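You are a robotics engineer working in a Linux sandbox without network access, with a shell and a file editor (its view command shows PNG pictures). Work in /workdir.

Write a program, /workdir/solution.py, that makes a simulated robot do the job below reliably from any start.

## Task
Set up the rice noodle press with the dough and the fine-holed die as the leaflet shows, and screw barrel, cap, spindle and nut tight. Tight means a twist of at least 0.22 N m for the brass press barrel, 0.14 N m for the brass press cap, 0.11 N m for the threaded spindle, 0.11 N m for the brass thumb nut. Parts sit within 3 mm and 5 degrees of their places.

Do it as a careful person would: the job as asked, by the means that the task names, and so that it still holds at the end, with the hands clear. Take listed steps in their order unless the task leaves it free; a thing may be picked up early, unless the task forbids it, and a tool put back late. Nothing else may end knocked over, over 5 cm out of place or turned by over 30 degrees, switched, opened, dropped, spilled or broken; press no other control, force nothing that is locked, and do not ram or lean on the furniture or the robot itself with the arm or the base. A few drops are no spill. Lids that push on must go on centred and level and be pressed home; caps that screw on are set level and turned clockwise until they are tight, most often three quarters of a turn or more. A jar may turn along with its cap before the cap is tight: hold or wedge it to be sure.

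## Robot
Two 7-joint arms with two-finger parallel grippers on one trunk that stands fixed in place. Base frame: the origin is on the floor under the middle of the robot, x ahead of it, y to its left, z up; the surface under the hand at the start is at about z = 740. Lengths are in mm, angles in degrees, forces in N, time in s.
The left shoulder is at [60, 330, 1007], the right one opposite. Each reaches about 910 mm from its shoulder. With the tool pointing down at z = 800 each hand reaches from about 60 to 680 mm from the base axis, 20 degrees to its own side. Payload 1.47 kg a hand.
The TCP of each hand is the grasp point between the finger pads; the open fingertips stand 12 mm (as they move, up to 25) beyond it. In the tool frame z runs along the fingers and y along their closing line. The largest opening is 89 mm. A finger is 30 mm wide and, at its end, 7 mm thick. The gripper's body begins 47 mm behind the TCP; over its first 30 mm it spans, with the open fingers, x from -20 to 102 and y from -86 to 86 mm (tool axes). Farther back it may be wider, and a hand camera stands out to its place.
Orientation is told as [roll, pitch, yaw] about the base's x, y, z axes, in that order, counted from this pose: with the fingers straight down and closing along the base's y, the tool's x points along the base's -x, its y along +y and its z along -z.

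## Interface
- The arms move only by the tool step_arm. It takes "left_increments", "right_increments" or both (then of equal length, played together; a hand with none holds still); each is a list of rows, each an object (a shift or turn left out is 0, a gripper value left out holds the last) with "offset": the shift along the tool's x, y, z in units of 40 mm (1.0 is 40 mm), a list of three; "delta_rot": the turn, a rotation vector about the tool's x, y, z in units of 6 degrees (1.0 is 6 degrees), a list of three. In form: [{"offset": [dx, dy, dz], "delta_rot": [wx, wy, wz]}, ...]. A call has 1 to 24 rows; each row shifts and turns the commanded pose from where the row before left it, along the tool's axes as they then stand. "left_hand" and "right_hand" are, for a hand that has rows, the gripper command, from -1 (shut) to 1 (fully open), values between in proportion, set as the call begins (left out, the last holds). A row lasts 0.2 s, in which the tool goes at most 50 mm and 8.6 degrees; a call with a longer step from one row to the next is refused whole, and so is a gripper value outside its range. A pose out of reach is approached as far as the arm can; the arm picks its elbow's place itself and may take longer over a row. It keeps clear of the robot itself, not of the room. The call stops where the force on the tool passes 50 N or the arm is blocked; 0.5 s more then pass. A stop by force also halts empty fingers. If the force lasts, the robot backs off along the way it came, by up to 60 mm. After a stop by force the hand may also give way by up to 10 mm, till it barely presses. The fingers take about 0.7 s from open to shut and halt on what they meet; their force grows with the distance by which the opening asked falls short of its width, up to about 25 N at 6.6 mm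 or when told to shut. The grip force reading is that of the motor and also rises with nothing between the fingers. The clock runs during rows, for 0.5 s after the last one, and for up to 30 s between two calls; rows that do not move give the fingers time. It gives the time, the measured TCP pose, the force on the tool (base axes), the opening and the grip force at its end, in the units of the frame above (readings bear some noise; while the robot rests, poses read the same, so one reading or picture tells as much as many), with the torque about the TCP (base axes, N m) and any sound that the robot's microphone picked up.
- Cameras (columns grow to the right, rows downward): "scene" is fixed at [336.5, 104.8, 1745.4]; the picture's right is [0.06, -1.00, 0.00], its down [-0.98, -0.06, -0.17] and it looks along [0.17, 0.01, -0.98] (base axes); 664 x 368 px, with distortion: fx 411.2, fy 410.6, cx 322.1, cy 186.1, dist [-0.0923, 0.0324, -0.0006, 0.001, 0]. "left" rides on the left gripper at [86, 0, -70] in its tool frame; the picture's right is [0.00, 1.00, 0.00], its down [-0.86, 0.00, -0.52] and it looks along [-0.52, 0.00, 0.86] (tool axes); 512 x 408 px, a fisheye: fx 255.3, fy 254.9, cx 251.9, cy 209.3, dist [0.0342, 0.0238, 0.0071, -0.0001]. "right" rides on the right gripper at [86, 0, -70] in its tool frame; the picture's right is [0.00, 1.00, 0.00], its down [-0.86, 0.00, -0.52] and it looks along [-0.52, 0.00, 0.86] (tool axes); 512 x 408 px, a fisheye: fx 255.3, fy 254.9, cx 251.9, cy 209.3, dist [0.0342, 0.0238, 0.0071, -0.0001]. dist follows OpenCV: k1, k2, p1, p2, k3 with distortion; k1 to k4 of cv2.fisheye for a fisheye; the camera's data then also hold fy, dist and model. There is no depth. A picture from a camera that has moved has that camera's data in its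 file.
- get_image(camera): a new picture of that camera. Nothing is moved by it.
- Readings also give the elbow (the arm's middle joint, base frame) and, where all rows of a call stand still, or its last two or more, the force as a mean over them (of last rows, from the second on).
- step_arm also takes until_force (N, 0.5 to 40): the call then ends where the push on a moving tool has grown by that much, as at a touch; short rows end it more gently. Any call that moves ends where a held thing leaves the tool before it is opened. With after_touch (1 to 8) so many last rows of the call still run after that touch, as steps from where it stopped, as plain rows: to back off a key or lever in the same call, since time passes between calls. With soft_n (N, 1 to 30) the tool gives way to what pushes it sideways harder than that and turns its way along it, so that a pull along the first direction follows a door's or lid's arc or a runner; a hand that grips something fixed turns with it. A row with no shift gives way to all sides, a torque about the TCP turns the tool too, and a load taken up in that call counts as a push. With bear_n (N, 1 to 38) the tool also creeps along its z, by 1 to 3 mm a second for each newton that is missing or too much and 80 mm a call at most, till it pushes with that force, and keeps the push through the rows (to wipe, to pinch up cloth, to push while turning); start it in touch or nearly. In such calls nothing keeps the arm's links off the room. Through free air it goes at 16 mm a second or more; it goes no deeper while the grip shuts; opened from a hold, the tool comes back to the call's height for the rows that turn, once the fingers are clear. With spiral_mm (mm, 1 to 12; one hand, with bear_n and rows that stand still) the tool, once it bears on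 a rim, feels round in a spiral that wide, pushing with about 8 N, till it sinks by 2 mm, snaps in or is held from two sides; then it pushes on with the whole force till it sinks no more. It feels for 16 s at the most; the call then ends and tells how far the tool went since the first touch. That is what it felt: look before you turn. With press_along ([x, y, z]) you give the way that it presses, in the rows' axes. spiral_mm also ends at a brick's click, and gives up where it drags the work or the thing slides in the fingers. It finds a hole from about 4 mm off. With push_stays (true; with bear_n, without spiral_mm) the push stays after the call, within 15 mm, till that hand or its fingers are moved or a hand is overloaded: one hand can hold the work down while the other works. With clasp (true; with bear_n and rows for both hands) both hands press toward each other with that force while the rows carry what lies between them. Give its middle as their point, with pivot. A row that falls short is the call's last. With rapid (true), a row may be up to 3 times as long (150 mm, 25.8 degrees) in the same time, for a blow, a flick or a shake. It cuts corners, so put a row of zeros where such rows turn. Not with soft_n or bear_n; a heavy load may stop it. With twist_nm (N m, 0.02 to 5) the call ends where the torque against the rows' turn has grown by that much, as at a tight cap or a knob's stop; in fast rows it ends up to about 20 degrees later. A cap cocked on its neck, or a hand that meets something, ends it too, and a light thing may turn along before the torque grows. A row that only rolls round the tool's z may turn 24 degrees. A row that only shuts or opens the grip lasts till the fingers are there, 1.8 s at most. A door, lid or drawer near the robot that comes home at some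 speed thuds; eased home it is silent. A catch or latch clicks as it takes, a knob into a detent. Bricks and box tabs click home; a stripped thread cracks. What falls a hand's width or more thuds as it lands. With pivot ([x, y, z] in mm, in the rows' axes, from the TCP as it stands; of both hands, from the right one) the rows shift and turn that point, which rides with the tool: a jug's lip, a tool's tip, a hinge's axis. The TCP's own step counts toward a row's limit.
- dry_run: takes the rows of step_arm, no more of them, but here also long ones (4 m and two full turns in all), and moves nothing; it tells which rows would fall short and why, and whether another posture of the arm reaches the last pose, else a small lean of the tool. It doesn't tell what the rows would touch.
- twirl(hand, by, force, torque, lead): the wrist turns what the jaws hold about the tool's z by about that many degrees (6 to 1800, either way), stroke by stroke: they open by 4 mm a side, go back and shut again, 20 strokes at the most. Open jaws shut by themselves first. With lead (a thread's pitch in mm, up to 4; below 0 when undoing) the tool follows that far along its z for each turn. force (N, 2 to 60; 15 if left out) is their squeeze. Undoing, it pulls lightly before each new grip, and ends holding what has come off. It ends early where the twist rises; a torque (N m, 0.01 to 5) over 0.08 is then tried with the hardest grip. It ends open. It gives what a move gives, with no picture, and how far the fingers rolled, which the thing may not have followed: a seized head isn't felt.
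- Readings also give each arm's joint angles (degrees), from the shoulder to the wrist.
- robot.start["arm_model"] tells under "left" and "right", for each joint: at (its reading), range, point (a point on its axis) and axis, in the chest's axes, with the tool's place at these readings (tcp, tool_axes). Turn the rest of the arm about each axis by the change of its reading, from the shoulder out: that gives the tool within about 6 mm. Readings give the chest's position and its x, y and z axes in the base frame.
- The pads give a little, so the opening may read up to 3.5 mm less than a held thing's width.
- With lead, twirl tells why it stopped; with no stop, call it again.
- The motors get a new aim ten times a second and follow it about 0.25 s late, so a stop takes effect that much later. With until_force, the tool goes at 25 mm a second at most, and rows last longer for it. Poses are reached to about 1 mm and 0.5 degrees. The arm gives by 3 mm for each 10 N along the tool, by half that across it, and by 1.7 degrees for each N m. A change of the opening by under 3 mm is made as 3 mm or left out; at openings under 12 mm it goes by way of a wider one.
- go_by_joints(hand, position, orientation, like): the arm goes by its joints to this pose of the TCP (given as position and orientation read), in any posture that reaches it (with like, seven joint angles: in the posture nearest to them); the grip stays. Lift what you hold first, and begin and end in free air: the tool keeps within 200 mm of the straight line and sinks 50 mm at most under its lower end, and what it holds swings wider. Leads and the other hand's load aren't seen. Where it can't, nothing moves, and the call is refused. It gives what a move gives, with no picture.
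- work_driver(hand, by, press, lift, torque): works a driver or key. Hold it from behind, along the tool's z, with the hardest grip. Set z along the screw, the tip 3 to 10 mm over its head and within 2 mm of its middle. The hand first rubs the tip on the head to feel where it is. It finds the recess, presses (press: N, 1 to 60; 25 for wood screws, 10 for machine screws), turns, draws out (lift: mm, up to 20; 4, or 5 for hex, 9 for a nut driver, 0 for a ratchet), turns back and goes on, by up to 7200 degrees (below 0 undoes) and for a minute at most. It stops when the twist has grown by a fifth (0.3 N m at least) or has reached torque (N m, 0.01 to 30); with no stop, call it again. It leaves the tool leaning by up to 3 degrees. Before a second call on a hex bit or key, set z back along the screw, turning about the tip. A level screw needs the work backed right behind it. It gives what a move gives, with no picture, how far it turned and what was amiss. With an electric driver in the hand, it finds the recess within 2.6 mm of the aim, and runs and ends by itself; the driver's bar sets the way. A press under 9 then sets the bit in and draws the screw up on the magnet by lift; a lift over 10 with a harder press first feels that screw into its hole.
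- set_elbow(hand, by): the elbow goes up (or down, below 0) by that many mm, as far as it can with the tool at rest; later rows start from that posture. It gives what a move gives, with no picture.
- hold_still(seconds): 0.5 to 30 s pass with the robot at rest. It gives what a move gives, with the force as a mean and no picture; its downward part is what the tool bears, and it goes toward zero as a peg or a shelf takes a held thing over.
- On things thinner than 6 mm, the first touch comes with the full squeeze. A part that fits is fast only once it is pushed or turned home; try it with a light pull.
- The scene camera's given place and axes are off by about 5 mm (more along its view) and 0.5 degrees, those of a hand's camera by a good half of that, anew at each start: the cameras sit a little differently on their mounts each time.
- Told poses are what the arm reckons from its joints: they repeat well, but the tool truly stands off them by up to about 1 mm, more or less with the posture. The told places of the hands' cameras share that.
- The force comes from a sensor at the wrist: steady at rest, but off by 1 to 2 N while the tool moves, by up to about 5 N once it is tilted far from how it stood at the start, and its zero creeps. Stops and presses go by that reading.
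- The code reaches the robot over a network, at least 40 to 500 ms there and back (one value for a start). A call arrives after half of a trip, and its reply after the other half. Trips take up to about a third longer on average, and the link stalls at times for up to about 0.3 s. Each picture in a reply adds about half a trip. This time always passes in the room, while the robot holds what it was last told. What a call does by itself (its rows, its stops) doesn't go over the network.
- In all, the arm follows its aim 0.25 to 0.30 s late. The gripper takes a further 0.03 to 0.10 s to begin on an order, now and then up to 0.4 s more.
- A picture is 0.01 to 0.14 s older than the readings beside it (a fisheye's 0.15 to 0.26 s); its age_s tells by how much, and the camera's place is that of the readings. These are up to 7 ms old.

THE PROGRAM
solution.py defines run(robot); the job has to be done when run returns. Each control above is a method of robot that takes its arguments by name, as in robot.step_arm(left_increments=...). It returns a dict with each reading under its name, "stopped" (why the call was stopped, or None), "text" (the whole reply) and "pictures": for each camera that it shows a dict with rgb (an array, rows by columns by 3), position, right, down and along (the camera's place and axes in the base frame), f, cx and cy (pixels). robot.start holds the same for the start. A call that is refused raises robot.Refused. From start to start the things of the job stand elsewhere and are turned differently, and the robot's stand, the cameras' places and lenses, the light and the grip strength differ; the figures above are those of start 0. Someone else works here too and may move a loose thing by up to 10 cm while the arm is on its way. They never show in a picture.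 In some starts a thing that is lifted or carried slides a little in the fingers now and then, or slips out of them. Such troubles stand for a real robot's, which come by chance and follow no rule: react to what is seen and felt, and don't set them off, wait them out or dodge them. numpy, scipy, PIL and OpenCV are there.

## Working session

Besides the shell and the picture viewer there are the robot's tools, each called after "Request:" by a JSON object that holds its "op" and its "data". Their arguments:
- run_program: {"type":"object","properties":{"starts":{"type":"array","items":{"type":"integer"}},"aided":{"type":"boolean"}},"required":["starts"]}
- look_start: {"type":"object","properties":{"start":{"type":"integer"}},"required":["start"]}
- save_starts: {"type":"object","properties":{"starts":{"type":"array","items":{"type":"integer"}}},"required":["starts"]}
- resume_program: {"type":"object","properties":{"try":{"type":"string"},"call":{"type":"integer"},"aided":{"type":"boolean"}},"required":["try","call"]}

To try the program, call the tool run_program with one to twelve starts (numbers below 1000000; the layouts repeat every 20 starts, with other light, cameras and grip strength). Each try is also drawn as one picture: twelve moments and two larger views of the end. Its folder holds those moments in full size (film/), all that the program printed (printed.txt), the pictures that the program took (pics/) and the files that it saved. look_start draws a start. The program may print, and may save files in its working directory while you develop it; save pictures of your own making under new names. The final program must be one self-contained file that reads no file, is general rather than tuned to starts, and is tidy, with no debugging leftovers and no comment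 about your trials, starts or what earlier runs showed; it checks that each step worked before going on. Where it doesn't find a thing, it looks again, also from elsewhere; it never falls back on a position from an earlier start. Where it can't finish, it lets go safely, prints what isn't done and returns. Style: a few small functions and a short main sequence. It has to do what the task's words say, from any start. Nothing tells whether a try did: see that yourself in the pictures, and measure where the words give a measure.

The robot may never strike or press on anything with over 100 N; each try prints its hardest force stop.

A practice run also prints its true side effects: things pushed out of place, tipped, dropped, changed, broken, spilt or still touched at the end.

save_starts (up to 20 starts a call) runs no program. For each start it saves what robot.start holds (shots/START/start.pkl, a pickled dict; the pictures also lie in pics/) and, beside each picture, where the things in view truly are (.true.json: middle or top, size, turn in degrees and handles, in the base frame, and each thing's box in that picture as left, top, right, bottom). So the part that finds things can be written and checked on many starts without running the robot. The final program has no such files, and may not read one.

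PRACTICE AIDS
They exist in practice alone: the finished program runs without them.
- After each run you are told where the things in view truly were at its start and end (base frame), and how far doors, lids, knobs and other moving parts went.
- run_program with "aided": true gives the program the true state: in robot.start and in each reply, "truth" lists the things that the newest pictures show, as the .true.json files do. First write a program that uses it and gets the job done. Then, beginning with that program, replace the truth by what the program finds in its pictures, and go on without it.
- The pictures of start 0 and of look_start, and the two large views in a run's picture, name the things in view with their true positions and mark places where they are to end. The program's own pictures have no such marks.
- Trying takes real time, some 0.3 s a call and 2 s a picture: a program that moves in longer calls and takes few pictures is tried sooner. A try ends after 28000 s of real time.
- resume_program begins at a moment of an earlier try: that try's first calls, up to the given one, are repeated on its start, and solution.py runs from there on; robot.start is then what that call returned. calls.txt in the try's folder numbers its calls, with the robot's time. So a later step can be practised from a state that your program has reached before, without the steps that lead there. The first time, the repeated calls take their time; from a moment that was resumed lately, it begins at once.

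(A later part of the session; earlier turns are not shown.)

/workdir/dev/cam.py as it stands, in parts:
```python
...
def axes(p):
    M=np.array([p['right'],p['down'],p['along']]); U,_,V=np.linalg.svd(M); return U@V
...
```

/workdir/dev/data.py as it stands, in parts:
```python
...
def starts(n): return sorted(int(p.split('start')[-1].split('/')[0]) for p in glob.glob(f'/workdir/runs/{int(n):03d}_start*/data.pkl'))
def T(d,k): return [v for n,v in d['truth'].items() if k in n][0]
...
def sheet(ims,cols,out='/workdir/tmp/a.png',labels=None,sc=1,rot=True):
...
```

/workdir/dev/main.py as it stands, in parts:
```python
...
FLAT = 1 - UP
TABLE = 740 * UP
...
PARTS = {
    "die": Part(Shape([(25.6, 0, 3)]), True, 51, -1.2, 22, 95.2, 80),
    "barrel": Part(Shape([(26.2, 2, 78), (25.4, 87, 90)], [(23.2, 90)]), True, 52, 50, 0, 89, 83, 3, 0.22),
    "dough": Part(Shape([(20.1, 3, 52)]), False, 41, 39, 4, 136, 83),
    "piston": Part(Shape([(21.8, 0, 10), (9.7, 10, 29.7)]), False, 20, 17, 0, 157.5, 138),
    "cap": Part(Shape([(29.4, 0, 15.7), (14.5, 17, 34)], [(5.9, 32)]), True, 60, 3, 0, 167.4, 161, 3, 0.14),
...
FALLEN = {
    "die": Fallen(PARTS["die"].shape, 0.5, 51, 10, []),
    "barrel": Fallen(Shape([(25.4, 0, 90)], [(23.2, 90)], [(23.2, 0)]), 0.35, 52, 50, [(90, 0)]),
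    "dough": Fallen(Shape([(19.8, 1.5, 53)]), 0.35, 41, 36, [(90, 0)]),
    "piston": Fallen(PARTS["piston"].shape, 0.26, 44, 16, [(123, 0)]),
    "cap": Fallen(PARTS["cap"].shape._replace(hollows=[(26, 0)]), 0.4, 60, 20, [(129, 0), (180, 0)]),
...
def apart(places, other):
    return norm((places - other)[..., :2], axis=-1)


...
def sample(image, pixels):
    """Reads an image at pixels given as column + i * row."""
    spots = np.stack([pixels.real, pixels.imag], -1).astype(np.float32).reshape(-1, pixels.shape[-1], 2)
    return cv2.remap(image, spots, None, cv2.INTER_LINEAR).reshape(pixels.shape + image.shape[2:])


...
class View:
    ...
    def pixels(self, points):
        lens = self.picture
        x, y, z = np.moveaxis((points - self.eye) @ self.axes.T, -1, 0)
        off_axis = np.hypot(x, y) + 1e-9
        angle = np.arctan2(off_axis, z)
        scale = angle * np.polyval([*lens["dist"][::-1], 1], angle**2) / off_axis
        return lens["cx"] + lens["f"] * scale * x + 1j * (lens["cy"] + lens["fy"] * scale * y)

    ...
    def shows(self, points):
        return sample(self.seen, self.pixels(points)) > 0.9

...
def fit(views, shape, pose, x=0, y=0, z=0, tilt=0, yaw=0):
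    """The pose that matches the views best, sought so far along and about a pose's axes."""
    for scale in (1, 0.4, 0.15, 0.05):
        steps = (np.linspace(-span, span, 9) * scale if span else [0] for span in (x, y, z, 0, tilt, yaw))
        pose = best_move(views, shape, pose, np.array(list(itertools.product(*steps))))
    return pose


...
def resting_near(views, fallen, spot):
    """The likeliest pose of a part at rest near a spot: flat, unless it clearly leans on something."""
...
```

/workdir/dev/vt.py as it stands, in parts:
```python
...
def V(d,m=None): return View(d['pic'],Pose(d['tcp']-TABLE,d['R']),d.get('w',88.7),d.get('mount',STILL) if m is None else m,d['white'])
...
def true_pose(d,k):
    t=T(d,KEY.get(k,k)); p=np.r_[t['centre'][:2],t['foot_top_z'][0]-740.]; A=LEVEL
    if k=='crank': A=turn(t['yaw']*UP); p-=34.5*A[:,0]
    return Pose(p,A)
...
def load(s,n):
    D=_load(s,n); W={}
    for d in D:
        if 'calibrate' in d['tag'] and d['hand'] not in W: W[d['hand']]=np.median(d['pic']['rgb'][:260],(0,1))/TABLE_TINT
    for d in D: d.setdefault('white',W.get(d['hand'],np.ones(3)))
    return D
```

View /workdir/tmp/a.png

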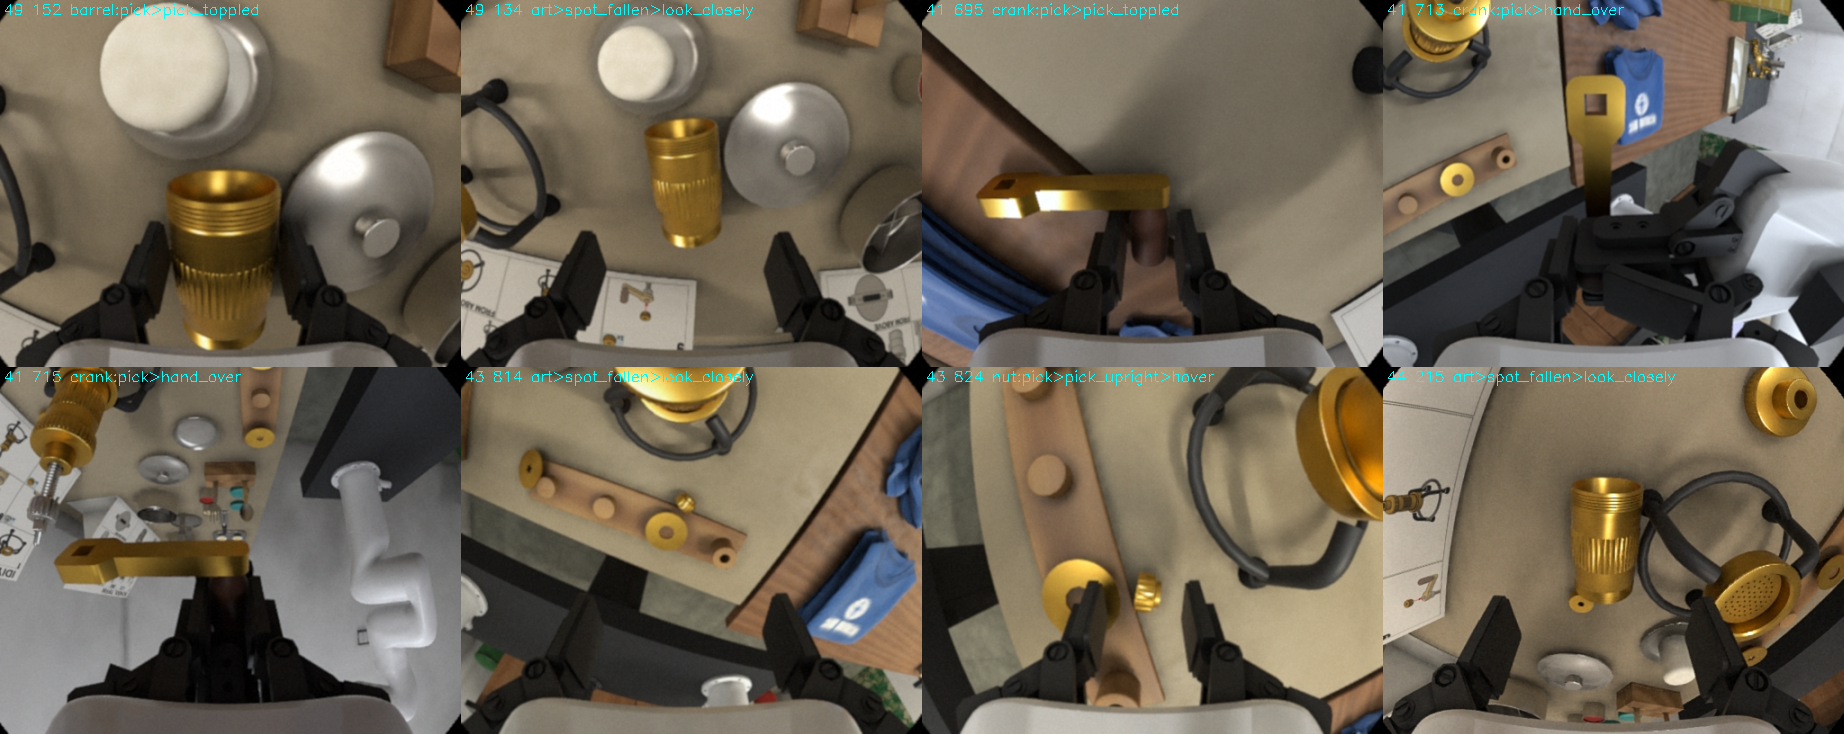

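```bash
cd /workdir; cat > tmp/y4.py <<'EOF'
import sys; sys.path.insert(0,'/workdir/dev')
from vt import *
def strip(v,p):
    e=(v.eye-p.at)@p.axes; a0=np.arctan2(e[1],e[0]); z,a=np.mgrid[96:-6:-.25,-1.2:1.2:.02]
    P=np.dstack([25.8*np.cos(a+a0),25.8*np.sin(a+a0),z]); return sample(v.picture['rgb'],v.pixels(p.at+P@p.axes.T))
ims=[];L=[];S=[]
D=load(22,16); 
for d in D:
    if d['tag'].startswith(('dough:pick','cap:pick','piston:pick')) or 'calibrate' in d['tag']:
        v=V(d,D[-1]['mount'] if d['hand']==D[-1]['hand'] else None); p=true_pose(d,'barrel'); e=v.eye-p.at
        if v.shows(p.at+np.array([[0,0,0],[0,0,90.]])).all() and apart(e,0)>90 and norm(e)<260 and len(ims)<4:
            p=fit([v],PARTS['barrel'].shape,p,3,3,2); ims.append(strip(v,p)); L.append('up')
for run,s,tag in [(24,49,'barrel.*look_closely'),(24,41,''),(24,51,''),(24,44,''),(15,4,'')]+[(14,s,'') for s in starts(14)]:
    C=[d for d in load(s,run) if ('look_closely' in d['tag'] and (run==15 or d['tag'].startswith('barrel'))) or d['tag']=='barrel:close'][:3]
    if not C or T(C[0],'barrel')['tilt']<40: continue
    vs=[V(d) for d in C]; t=T(C[0],'barrel'); p=resting_near(vs,FALLEN['barrel'],(np.array(t['centre'])-TABLE)*FLAT); S.append((run,s,vs,p))
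    if len(ims)<15: ims+=[strip(v,p) for v in vs[:3 if s==49 else 2]]; L+=[f'{s}']*(3 if s==49 else 2)
pickle.dump(S,open('/workdir/tmp/barrels.pkl','wb')); print(len(S))
sheet(ims,len(ims),labels=L,rot=False)
EOF
python tmp/y4.py
```

```text
16
```

View /workdir/tmp/a.png

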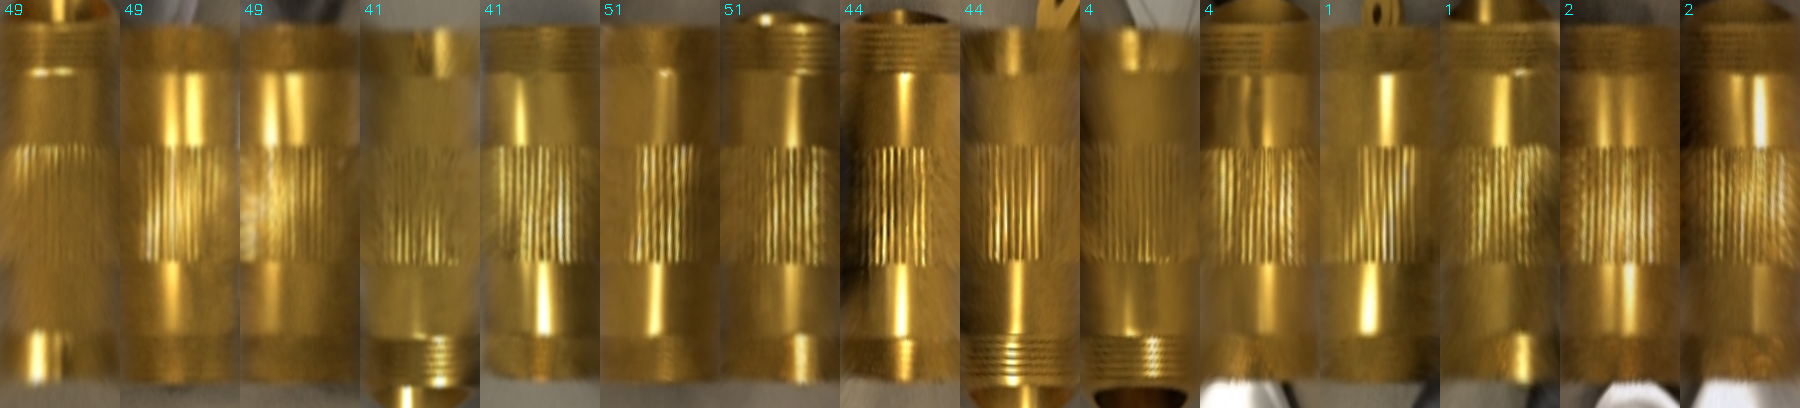

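```bash
cd /workdir; wc -l dev/main.py; sed -n 1,420p dev/main.py
```

```text
1213 dev/main.py
"""Sets up the rice noodle press: fine die, barrel, dough, piston, cap, spindle, crank and nut.

Lengths are in mm and angles in degrees, in the base frame with heights counted from the table.
"""
import copy
import itertools
from collections import namedtuple
from contextlib import suppress

import cv2
import numpy as np
from numpy.linalg import norm
from scipy.optimize import least_squares
from scipy.signal import fftconvolve
from scipy.spatial.transform import Rotation

UP = np.array([0.0, 0.0, 1.0])
FLAT = 1 - UP
TABLE = 740 * UP
TABLE_TINT = np.array([1.07, 1, 0.85])
LEVEL = np.eye(3)
DOWN = np.diag([-1.0, 1.0, -1.0])
STILL = np.zeros(6)
WIDEST, LEEWAY, WRIST_RANGE, REACH = 89, 18, 150, 644
LEANS = range(-24, 25, 12)
CAMERA_AT = np.array([86, 0, -70])
CAMERA_AXES = np.array([[0, 1, 0], [-0.8556, 0, -0.5177], [-0.5177, 0, 0.8556]])
CELL = 1.5
GRID = np.mgrid[210:870:CELL, -400:400:CELL, 0:1][..., 0].transpose(1, 2, 0)
CONVINCING = 0.26
SCATTER = np.vstack([STILL, np.random.default_rng(0).normal(size=(250, 6))])

Pose = namedtuple("Pose", "at axes score", defaults=(LEVEL, 0.0))

# A shape stands on its origin: drums (radius, bottom, top) that show so many lines along them, holes from
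# above and hollows from below (radius, height), level polylines (corners, height) and a wire hoop (radius,
# height, wire radius).
Shape = namedtuple("Shape", "drums holes hollows lines hoop ribs drums_at", defaults=((), (), (), None, 2, 0 * UP))
STAND = Shape([(34.45, 79, 93.6)], [(27.45, 93.6)], hoop=(69.2, 29.9, 4.25))
HUB = (55, 7), (19, 7.3), (9, 13), (-9, 13), (-13, 9), (-13, -9), (-9, -13), (9, -13), (19, -7.3), (55, -7)
LEVER = (81, -5), (81, 5), (79, 7), *HUB[1:-1], (79, -7)
SQUARE_HOLE = (4.85, -4.85), (4.85, 4.85), (-4.85, 4.85), (-4.85, -4.85), (4.85, -4.85)
KNOB = [(72 + 9 * np.cos(angle), 9 * np.sin(angle)) for angle in np.linspace(0, 2 * np.pi, 11)]

# Heights of a part's underside: rest (as laid out), entry (where it meets the press or is let go) and
# seat (fitted). It is gripped across width with the fingertips at pinch above its underside.
# A threaded part takes so many turns from entry to seat and is tight at twist (N m).
Part = namedtuple("Part", "shape brass width pinch rest entry seat turns twist", defaults=(0, 0))
PARTS = {
    "die": Part(Shape([(25.6, 0, 3)]), True, 51, -1.2, 22, 95.2, 80),
    "barrel": Part(Shape([(26.2, 2, 78), (25.4, 87, 90)], [(23.2, 90)]), True, 52, 50, 0, 89, 83, 3, 0.22),
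    "dough": Part(Shape([(20.1, 3, 52)]), False, 41, 39, 4, 136, 83),
    "piston": Part(Shape([(21.8, 0, 10), (9.7, 10, 29.7)]), False, 20, 17, 0, 157.5, 138),
    "cap": Part(Shape([(29.4, 0, 15.7), (14.5, 17, 34)], [(5.9, 32)]), True, 60, 3, 0, 167.4, 161, 3, 0.14),
    "spindle": Part(Shape([(5.6, 27, 62), (12, 62, 76), (2.8, 86, 97)]), False, 24, 54, 8, 186.3, 168, 3, 0.11),
    "crank": Part(Shape([], lines=[(HUB, 10), (SQUARE_HOLE, 10)]), True, 24, 1.5, 0, 253, 244.4),
    "nut": Part(Shape([(12.6, 2, 14.8)], [(3.1, 14.8)]), True, 25, 6, 0, 260.7, 254.4, 6, 0.11),
}

# A fallen part shows its whole shape, with a match above sure. It rests upright or at one of some
# tilts (roll, pitch), and is then gripped across width with the fingers no nearer its top than pinch.
Fallen = namedtuple("Fallen", "shape sure width pinch tilts")
FALLEN = {
    "die": Fallen(PARTS["die"].shape, 0.5, 51, 10, []),
    "barrel": Fallen(Shape([(25.4, 0, 90)], [(23.2, 90)], [(23.2, 0)]), 0.35, 52, 50, [(90, 0)]),
    "dough": Fallen(Shape([(19.8, 1.5, 53)]), 0.35, 41, 36, [(90, 0)]),
    "piston": Fallen(PARTS["piston"].shape, 0.26, 44, 16, [(123, 0)]),
    "cap": Fallen(PARTS["cap"].shape._replace(hollows=[(26, 0)]), 0.4, 60, 20, [(129, 0), (180, 0)]),
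    "spindle": Fallen(Shape([(3, 0, 62), (11.5, 62, 76), (4, 76, 85), (2.6, 85, 97)]), 0.2, 12, 46, [(84, 0)]),
    "crank": Fallen(Shape([(9, 12, 48)], lines=[(LEVER, 0), (LEVER, 10)], drums_at=np.array([72, 0, 0])),
                    0.36, 18, 50, [(90, 2), (-90, 2), (123, -15), (-123, -15), (180, -30)]),
    "nut": Fallen(Shape([(9, 0, 4), (12.4, 4, 14.8)], [(3.1, 14.8)], [(3.1, 0)], ribs=5),
                  0.21, 25, 8, [(90, 0), (180, 0)]),
}


class Trouble(Exception):
    """A step did not go as it should."""


# ---------------------------------------------------------------- geometry

def turn(vector):
    return Rotation.from_rotvec(vector, degrees=True).as_matrix()


def turn_between(axes, other):
    return Rotation.from_matrix(axes.T @ other).as_rotvec(degrees=True)


def heading(vector):
    return np.degrees(np.arctan2(vector[1], vector[0]))


def bearing(axes):
    """How far a tool is turned about the vertical, leaving aside how it leans."""
    return heading([axes[1, 1] - axes[0, 0], -axes[1, 0] - axes[0, 1]])


def wrapped(angle, period=360):
    return (angle + period / 2) % period - period / 2


def apart(places, other):
    return norm((places - other)[..., :2], axis=-1)


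def shifted(pose, shift):
    return Pose(pose.at + shift, pose.axes)


def at_least(pose, height):
    return shifted(pose, max(height - pose.at[2], 0) * UP)


def top_of(shape):
    return max(piece[-1] for piece in (*shape.drums, *shape.lines))


def hull(shape):
    """Points all round a shape, and the middle of them."""
    rims = [arc(radius, height)[:, :3] + shape.drums_at for radius, *ends in shape.drums for height in ends]
    points = np.vstack(rims + [(*corner, height) for corners, height in shape.lines for corner in corners])
    return points, (points.min(0) + points.max(0)) / 2


def toppled(pose):
    return pose.axes[2, 2] < 0.75


def fingertip(width):
    """How far the fingertips stand beyond the TCP at an opening."""
    return np.sqrt(55**2 - (width / 2 - 9) ** 2) - 30


# ---------------------------------------------------------------- seeing

def sample(image, pixels):
    """Reads an image at pixels given as column + i * row."""
    spots = np.stack([pixels.real, pixels.imag], -1).astype(np.float32).reshape(-1, pixels.shape[-1], 2)
    return cv2.remap(image, spots, None, cv2.INTER_LINEAR).reshape(pixels.shape + image.shape[2:])


def edge_field(rgb):
    """Edges of evened-out contrast, as complex numbers with twice the angle of their normal."""
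    red, green, blue = cv2.split(cv2.GaussianBlur(rgb, (0, 0), 0.8))
    channels = (red + green + blue) / 3, 1.5 * (green - blue), 1.5 * (red - green)
    edges = sum((cv2.Scharr(c, -1, 1, 0) + 1j * cv2.Scharr(c, -1, 0, 1)) ** 2 for c in channels) / 1024
    strength = np.sqrt(abs(edges)) + 1e-6
    return edges / (2 * strength * (cv2.GaussianBlur(strength, (0, 0), 3) + 0.02))


class View:
    """A hand camera's picture with the place that it was taken from."""

    def __init__(self, picture, tool, width, mount, white):
        self.picture, self.tool = picture, tool
        self.remount(mount)
        rgb = picture["rgb"].astype(np.float32)
        self.rgb = np.float32(rgb / white * white.mean() / (np.median(rgb[:260]) + 1))
        edges = edge_field(self.rgb)
        self.edges = np.dstack([edges.real, edges.imag]).astype(np.float32)
        self.seen = np.zeros(rgb.shape[:2], np.float32)
        cv2.circle(self.seen, (round(picture["cx"]), round(picture["cy"])), 277, 1, -1)
        self.seen[:4] = self.seen[-55:] = self.seen[:, :4] = self.seen[:, -4:] = 0
        self.blank_fingers(width)

    def remount(self, mount):
        """Places the camera, off its nominal mount by a shift and a turn in its own axes."""
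        nominal = CAMERA_AXES @ self.tool.axes.T
        self.eye = self.tool.at + self.tool.axes @ CAMERA_AT + mount[:3] @ nominal
        self.axes = turn(mount[3:]) @ nominal

    def blurred(self):
        view = copy.copy(self)
        view.edges = cv2.GaussianBlur(self.edges, (0, 0), 1.8)
        return view

    def pixels(self, points):
        lens = self.picture
        x, y, z = np.moveaxis((points - self.eye) @ self.axes.T, -1, 0)
        off_axis = np.hypot(x, y) + 1e-9
        angle = np.arctan2(off_axis, z)
        scale = angle * np.polyval([*lens["dist"][::-1], 1], angle**2) / off_axis
        return lens["cx"] + lens["f"] * scale * x + 1j * (lens["cy"] + lens["fy"] * scale * y)

    def blank(self, corners):
        """Leaves out what a convex thing hides."""
        spots = self.pixels(corners)
        border = cv2.convexHull(np.int32([spots.real, spots.imag]).T)
        cv2.fillConvexPoly(self.seen, border, 0)
        cv2.polylines(self.seen, [border], True, 0, 6)

    def blank_fingers(self, width):
        end = fingertip(width)
        finger = (0, end), (8, end), (22, end - 45), (0, end - 45)
        links = (0, end - 45), (24, end - 45), (45, -50), (0, -50)
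        for side, section in itertools.product((-1, 1), (finger, links)):
            corners = np.array([(x, side * (width / 2 + y), z) for x in (-15, 15) for y, z in section])
            self.blank(self.tool.at + corners @ self.tool.axes.T)

    def shows(self, points):
        return sample(self.seen, self.pixels(points)) > 0.9

    def edge_match(self, points, tangents):
        spots = self.pixels(points)
        along = self.pixels(points + tangents) - spots
        along = (along / abs(along)) ** 2
        edges = sample(self.edges, spots)
        return -edges[..., 0] * along.real - edges[..., 1] * along.imag


def arc(radius, height, middle=0.0, half=np.pi):
    """Points on a level arc, each with its tangent."""
    count = int(4 + half * min(radius, 26) / 1.5)
    angle = middle + half * ((2 * np.arange(count) + 1) / count - 1)
    outward = np.c_[np.cos(angle), np.sin(angle), 0 * angle]
    return np.c_[radius * outward + height * UP, np.cross(UP, outward)]


def line(start, end):
    """Points on a line, each with its tangent."""
    way = np.subtract(end, start)
    points = np.linspace(start, end, int(norm(way) / 3) + 5)[1:-1]
    return np.c_[points, 0 * points + way / norm(way)]


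def hidden(points, eye, drums):
    """Which points lie behind one of the drums."""
    covered = np.zeros(len(points), bool)
    ray = eye - points
    nearest = -(points * ray)[:, :2].sum(1) / ((ray[:, :2] ** 2).sum(1) + 1e-9)
    for radius, bottom, top in drums:
        first, last = np.sort([np.maximum((z - points[:, 2]) / ray[:, 2], 0) for z in (bottom, top)], 0)
        passing = points + np.clip(nearest, first, last)[:, None] * ray
        covered |= (last * abs(ray[:, 2]) > 2.5) & (apart(passing, 0) < radius - 0.2)
    return covered


def drum_edges(radius, bottom, top, ribs, eye):
    near, far = (top, bottom) if eye[2] > bottom else (bottom, top)
    facing, half = np.arctan2(eye[1], eye[0]), np.arccos(radius / max(apart(eye, 0), radius))
    yield arc(radius, near, facing, half) if bottom < eye[2] < top else arc(radius, near)
    if half and top > bottom + 3:
        yield arc(radius, far, facing, half)
        for angle in np.linspace(facing - half, facing + half, ribs):
            x, y = radius * np.cos(angle), radius * np.sin(angle)
            yield line([x, y, bottom], [x, y, top])


def outline(shape, eye):
    """Points and tangents of the edges of a shape that show from an eye, in the shape's frame."""
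    axis = shape.drums_at
    edges = [arc(radius, height) for radius, height in shape.holes if eye[2] > height]
    edges += [arc(radius, height) for radius, height in shape.hollows if eye[2] < 0]
    for drum in shape.drums:
        edges += [edge + np.r_[axis, 0, 0, 0] for edge in drum_edges(*drum, shape.ribs, eye - axis)]
    for corners, height in shape.lines:
        for start, end in itertools.pairwise(np.r_[corner, height] for corner in corners):
            if (eye[2] > height) == (height > 0) or np.cross(end - start, eye - start)[2] < 0:
                edges.append(line(start, end))
    if shape.hoop:
        radius, height, wire = shape.hoop
        middle, tangent = np.hsplit(arc(radius, height), 2)
        across = np.cross(tangent, eye - middle)
        across *= wire / norm(across, axis=1)[:, None]
        edges += [np.c_[middle + across, tangent], np.c_[middle - across, tangent]]
    edges = np.vstack(edges)
    return edges[~hidden(edges[:, :3] - axis, eye - axis, shape.drums)]


def best_move(views, shape, pose, moves):
    """Of these shifts and turns of a pose, in its own axes, the one whose outline lies best on the views' edges."""
    places, axes = pose.at + moves[:, :3] @ pose.axes.T, pose.axes @ turn(moves[:, 3:])
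    total, count = -1e-6 * abs(moves).sum(1), 0
    for view in views:
        edges = outline(shape, (view.eye - pose.at) @ pose.axes)
        edges = edges[view.shows(pose.at + edges[:, :3] @ pose.axes.T)]
        if len(edges):
            points, tangents = (half @ axes.transpose(0, 2, 1) for half in np.hsplit(edges, 2))
            total += view.edge_match(places[:, None] + points, tangents).sum(1)
            count += len(edges)
    best = np.argmax(total)
    return Pose(places[best], axes[best], total[best] / (count + 10))


def fit(views, shape, pose, x=0, y=0, z=0, tilt=0, yaw=0):
    """The pose that matches the views best, sought so far along and about a pose's axes."""
    for scale in (1, 0.4, 0.15, 0.05):
        steps = (np.linspace(-span, span, 9) * scale if span else [0] for span in (x, y, z, 0, tilt, yaw))
        pose = best_move(views, shape, pose, np.array(list(itertools.product(*steps))))
    return pose


def plane_edges(views, height):
    """The edges that the views show on a level plane over the table."""
    total, count = 0, 0.2
    for view in views:
        spots = view.pixels(GRID + height * UP)
        seen = sample(view.seen, spots)
        total, count = total + seen * edge_field(sample(view.rgb, spots)), count + seen
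    return total / count


def search(views, shape, height, near=None):
    """The likeliest poses of an upright shape at a height, anywhere or near a place."""
    edges = outline(shape, 1e5 * UP)
    levels = edges[:, 2].round()
    planes = {level: plane_edges(views, height + level) for level in set(levels)}
    yaws = np.arange(0, 360, 6 if shape.lines else 360)
    votes = np.zeros((len(yaws), *GRID.shape[:2]), np.float32)
    for (index, yaw), level in itertools.product(enumerate(yaws), planes):
        points, tangents = (half @ turn(yaw * UP).T for half in np.hsplit(edges[levels == level], 2))
        kernel = np.zeros((101, 101), np.complex64)
        np.add.at(kernel, tuple(np.int32(50.5 - points.T[:2] / CELL)), (tangents[:, 0] + 1j * tangents[:, 1]) ** 2)
        votes[index] += fftconvolve(planes[level], kernel, "same").real
    best, best_yaw = votes.max(0) * (near is None or apart(GRID, near) < 140), yaws[votes.argmax(0)]
    guesses = [Pose(GRID[peak] + height * UP, turn(best_yaw[peak] * UP)) for peak in peaks(best, 1)[:8]]
    return ranked(fit(views, shape, guess, 2, 2, yaw=4 if shape.lines else 0) for guess in guesses)


def peaks(image, least):
    found = zip(*np.nonzero((image == cv2.dilate(image, np.ones((21, 21)))) & (image > least)))
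    return sorted(found, key=lambda peak: -image[peak])


def ranked(poses, least=CONVINCING):
    return sorted((pose for pose in poses if pose.score > least), key=lambda pose: -pose.score)


def new_spots(before, after, brass, far):
    """Places short of far where something of brass, or else of no colour, has turned up between two sets of views."""
    cells, votes, count = GRID + 12 * UP, 0, 0.5
    for pair in zip(before, after):
        old, new = (np.log(cv2.GaussianBlur(sample(view.rgb, view.pixels(cells)), (0, 0), 1.2) + 0.05) for view in pair)
        seen = pair[0].shows(cells) & pair[1].shows(cells) & (cells[..., 0] < far)
        changed = (norm(np.diff(new - old), axis=2) > 0.08) | ((new - old).mean(2) > 0.25)
        alike = np.diff(new)[..., 1] < -0.5 if brass else norm(np.diff(new), axis=2) < 0.1
        votes, count = votes + (seen & changed & alike), count + seen
    return [GRID[peak] for peak in peaks(cv2.GaussianBlur((votes / count) ** 2, (0, 0), 7), 0.02)[:8]]


def refine(views, shape, pose, floor, spreads, tilting):
    """Shifts and turns a pose above a floor, ever less widely, to match the views."""
    points, middle = hull(shape)
    swing = 75 / norm(points - middle, axis=1).max()
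    for index, spread in enumerate(spreads):
        shifts, turns = np.hsplit(spread * np.roll(SCATTER, index, 1), 2)
        turns = swing * turns * [tilting, tilting, 1] @ pose.axes
        axes = pose.axes @ turn(turns)
        shifts += (pose.axes - axes) @ middle
        shifts[:, 2] = np.maximum(shifts[:, 2], floor - pose.at[2] - (axes[:, 2] @ points.T).min(1))
        pose = best_move(views, shape, pose, np.c_[shifts @ pose.axes, turns])
    return pose


def resting_near(views, fallen, spot):
    """The likeliest pose of a part at rest near a spot: flat, unless it clearly leans on something."""
    shape, blurred, guesses = fallen.shape, [view.blurred() for view in views], []
    points, middle = hull(shape)
    span = 45 if shape.lines else 25
    shifts = np.mgrid[-span:span:4.4, -span:span:4.4, 0:25:12].reshape(3, -1).T
    for roll, pitch in [(0, 0), *fallen.tilts]:
        for yaw in range(0, 360, 10 if roll % 180 or shape.lines else 360):
            axes = Rotation.from_euler("xyz", (roll, pitch, yaw), degrees=True).as_matrix()
            pose = Pose(spot - axes @ middle * FLAT - min(points @ axes[2]) * UP, axes)
            guesses.append(best_move(blurred, shape, pose, np.c_[shifts @ axes, 0 * shifts]))
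    found = []
    for guess, tilting in itertools.product(ranked(guesses, -1)[:8], (False, True)):
        pose = refine(blurred, shape, guess, spot[2], (5, 4, 3, 2), tilting)
        pose = refine(views, shape, pose, spot[2], np.geomspace(1.5, 0.2, 6), tilting)
        found.append(pose._replace(score=pose.score - 0.04 * tilting))
    return max(found, key=lambda pose: pose.score)


def colours(views, points):
    """The colours in which the views show points, and one plain white so that there always are some."""
    return np.vstack([[1, 1, 1], *(sample(view.rgb, view.pixels(points))[view.shows(points)] for view in views)])


def colour_fits(views, part, pose):
    """Whether the views show brass, or else no colour at all, where a part would stand."""
    inside = outline(part.shape, 1e5 * UP)[:, :3] * [0.8, 0.8, 1]
    if toppled(pose) and not part.brass:
        inside = np.vstack([arc(0.7 * radius, (low + high) / 2)[:, :3] for radius, low, high in part.shape.drums])
    red, green, blue = colours(views, pose.at + inside @ pose.axes.T).T + 0.05
    if part.brass:
        return np.percentile(1 - blue / green, 75) > 0.25 and np.median(red / green) > 0.9
    return abs(np.median(1 - blue / green)) < 0.12 and abs(np.median(1 - green / red)) < 0.15


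def fine_holes(views, pose):
    """The most small dark holes that a view shows toward the rim of a die."""
    x, y = np.mgrid[-24:24:0.5, -24:24:0.5]
    counts = []
    for view in views:
        face = pose.at + np.dstack([x, y, 0 * x + 3])
        shade = sample(view.rgb[..., 1], view.pixels(face))
        dips = cv2.GaussianBlur(shade, (0, 0), 1) / cv2.GaussianBlur(shade + 0.01, (0, 0), 4)
        holes = (dips == cv2.erode(dips, np.ones((9, 9)))) & (dips < 0.95)
        counts.append(np.sum(holes & view.shows(face) & (abs(np.hypot(x, y) - 17) < 4.5)))
    return max(counts)


def looks_like(views, name, pose):
    return colour_fits(views, PARTS[name], pose) and (name != "die" or fine_holes(views, pose) > 12)


def solve_mount(views, stand):
    """The camera's mounting error from views of the bare stand, and how badly it explains them."""
    rings = (STAND._replace(hoop=None), 90), (Shape([], hoop=STAND.hoop), 30)

    def misfit(unknown, sightings):
        errors = [unknown[:6] / [30, 30, 60, 3, 3, 3]]
        for view, height, seen in sightings:
            view.remount(unknown[:6])
            error = view.axes @ (np.r_[unknown[6:], height] - view.eye) - seen
            errors.append((error - 0.7 * seen * (seen @ error) / (seen @ seen)) * 200 / norm(seen))
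        return np.concatenate(errors)
```

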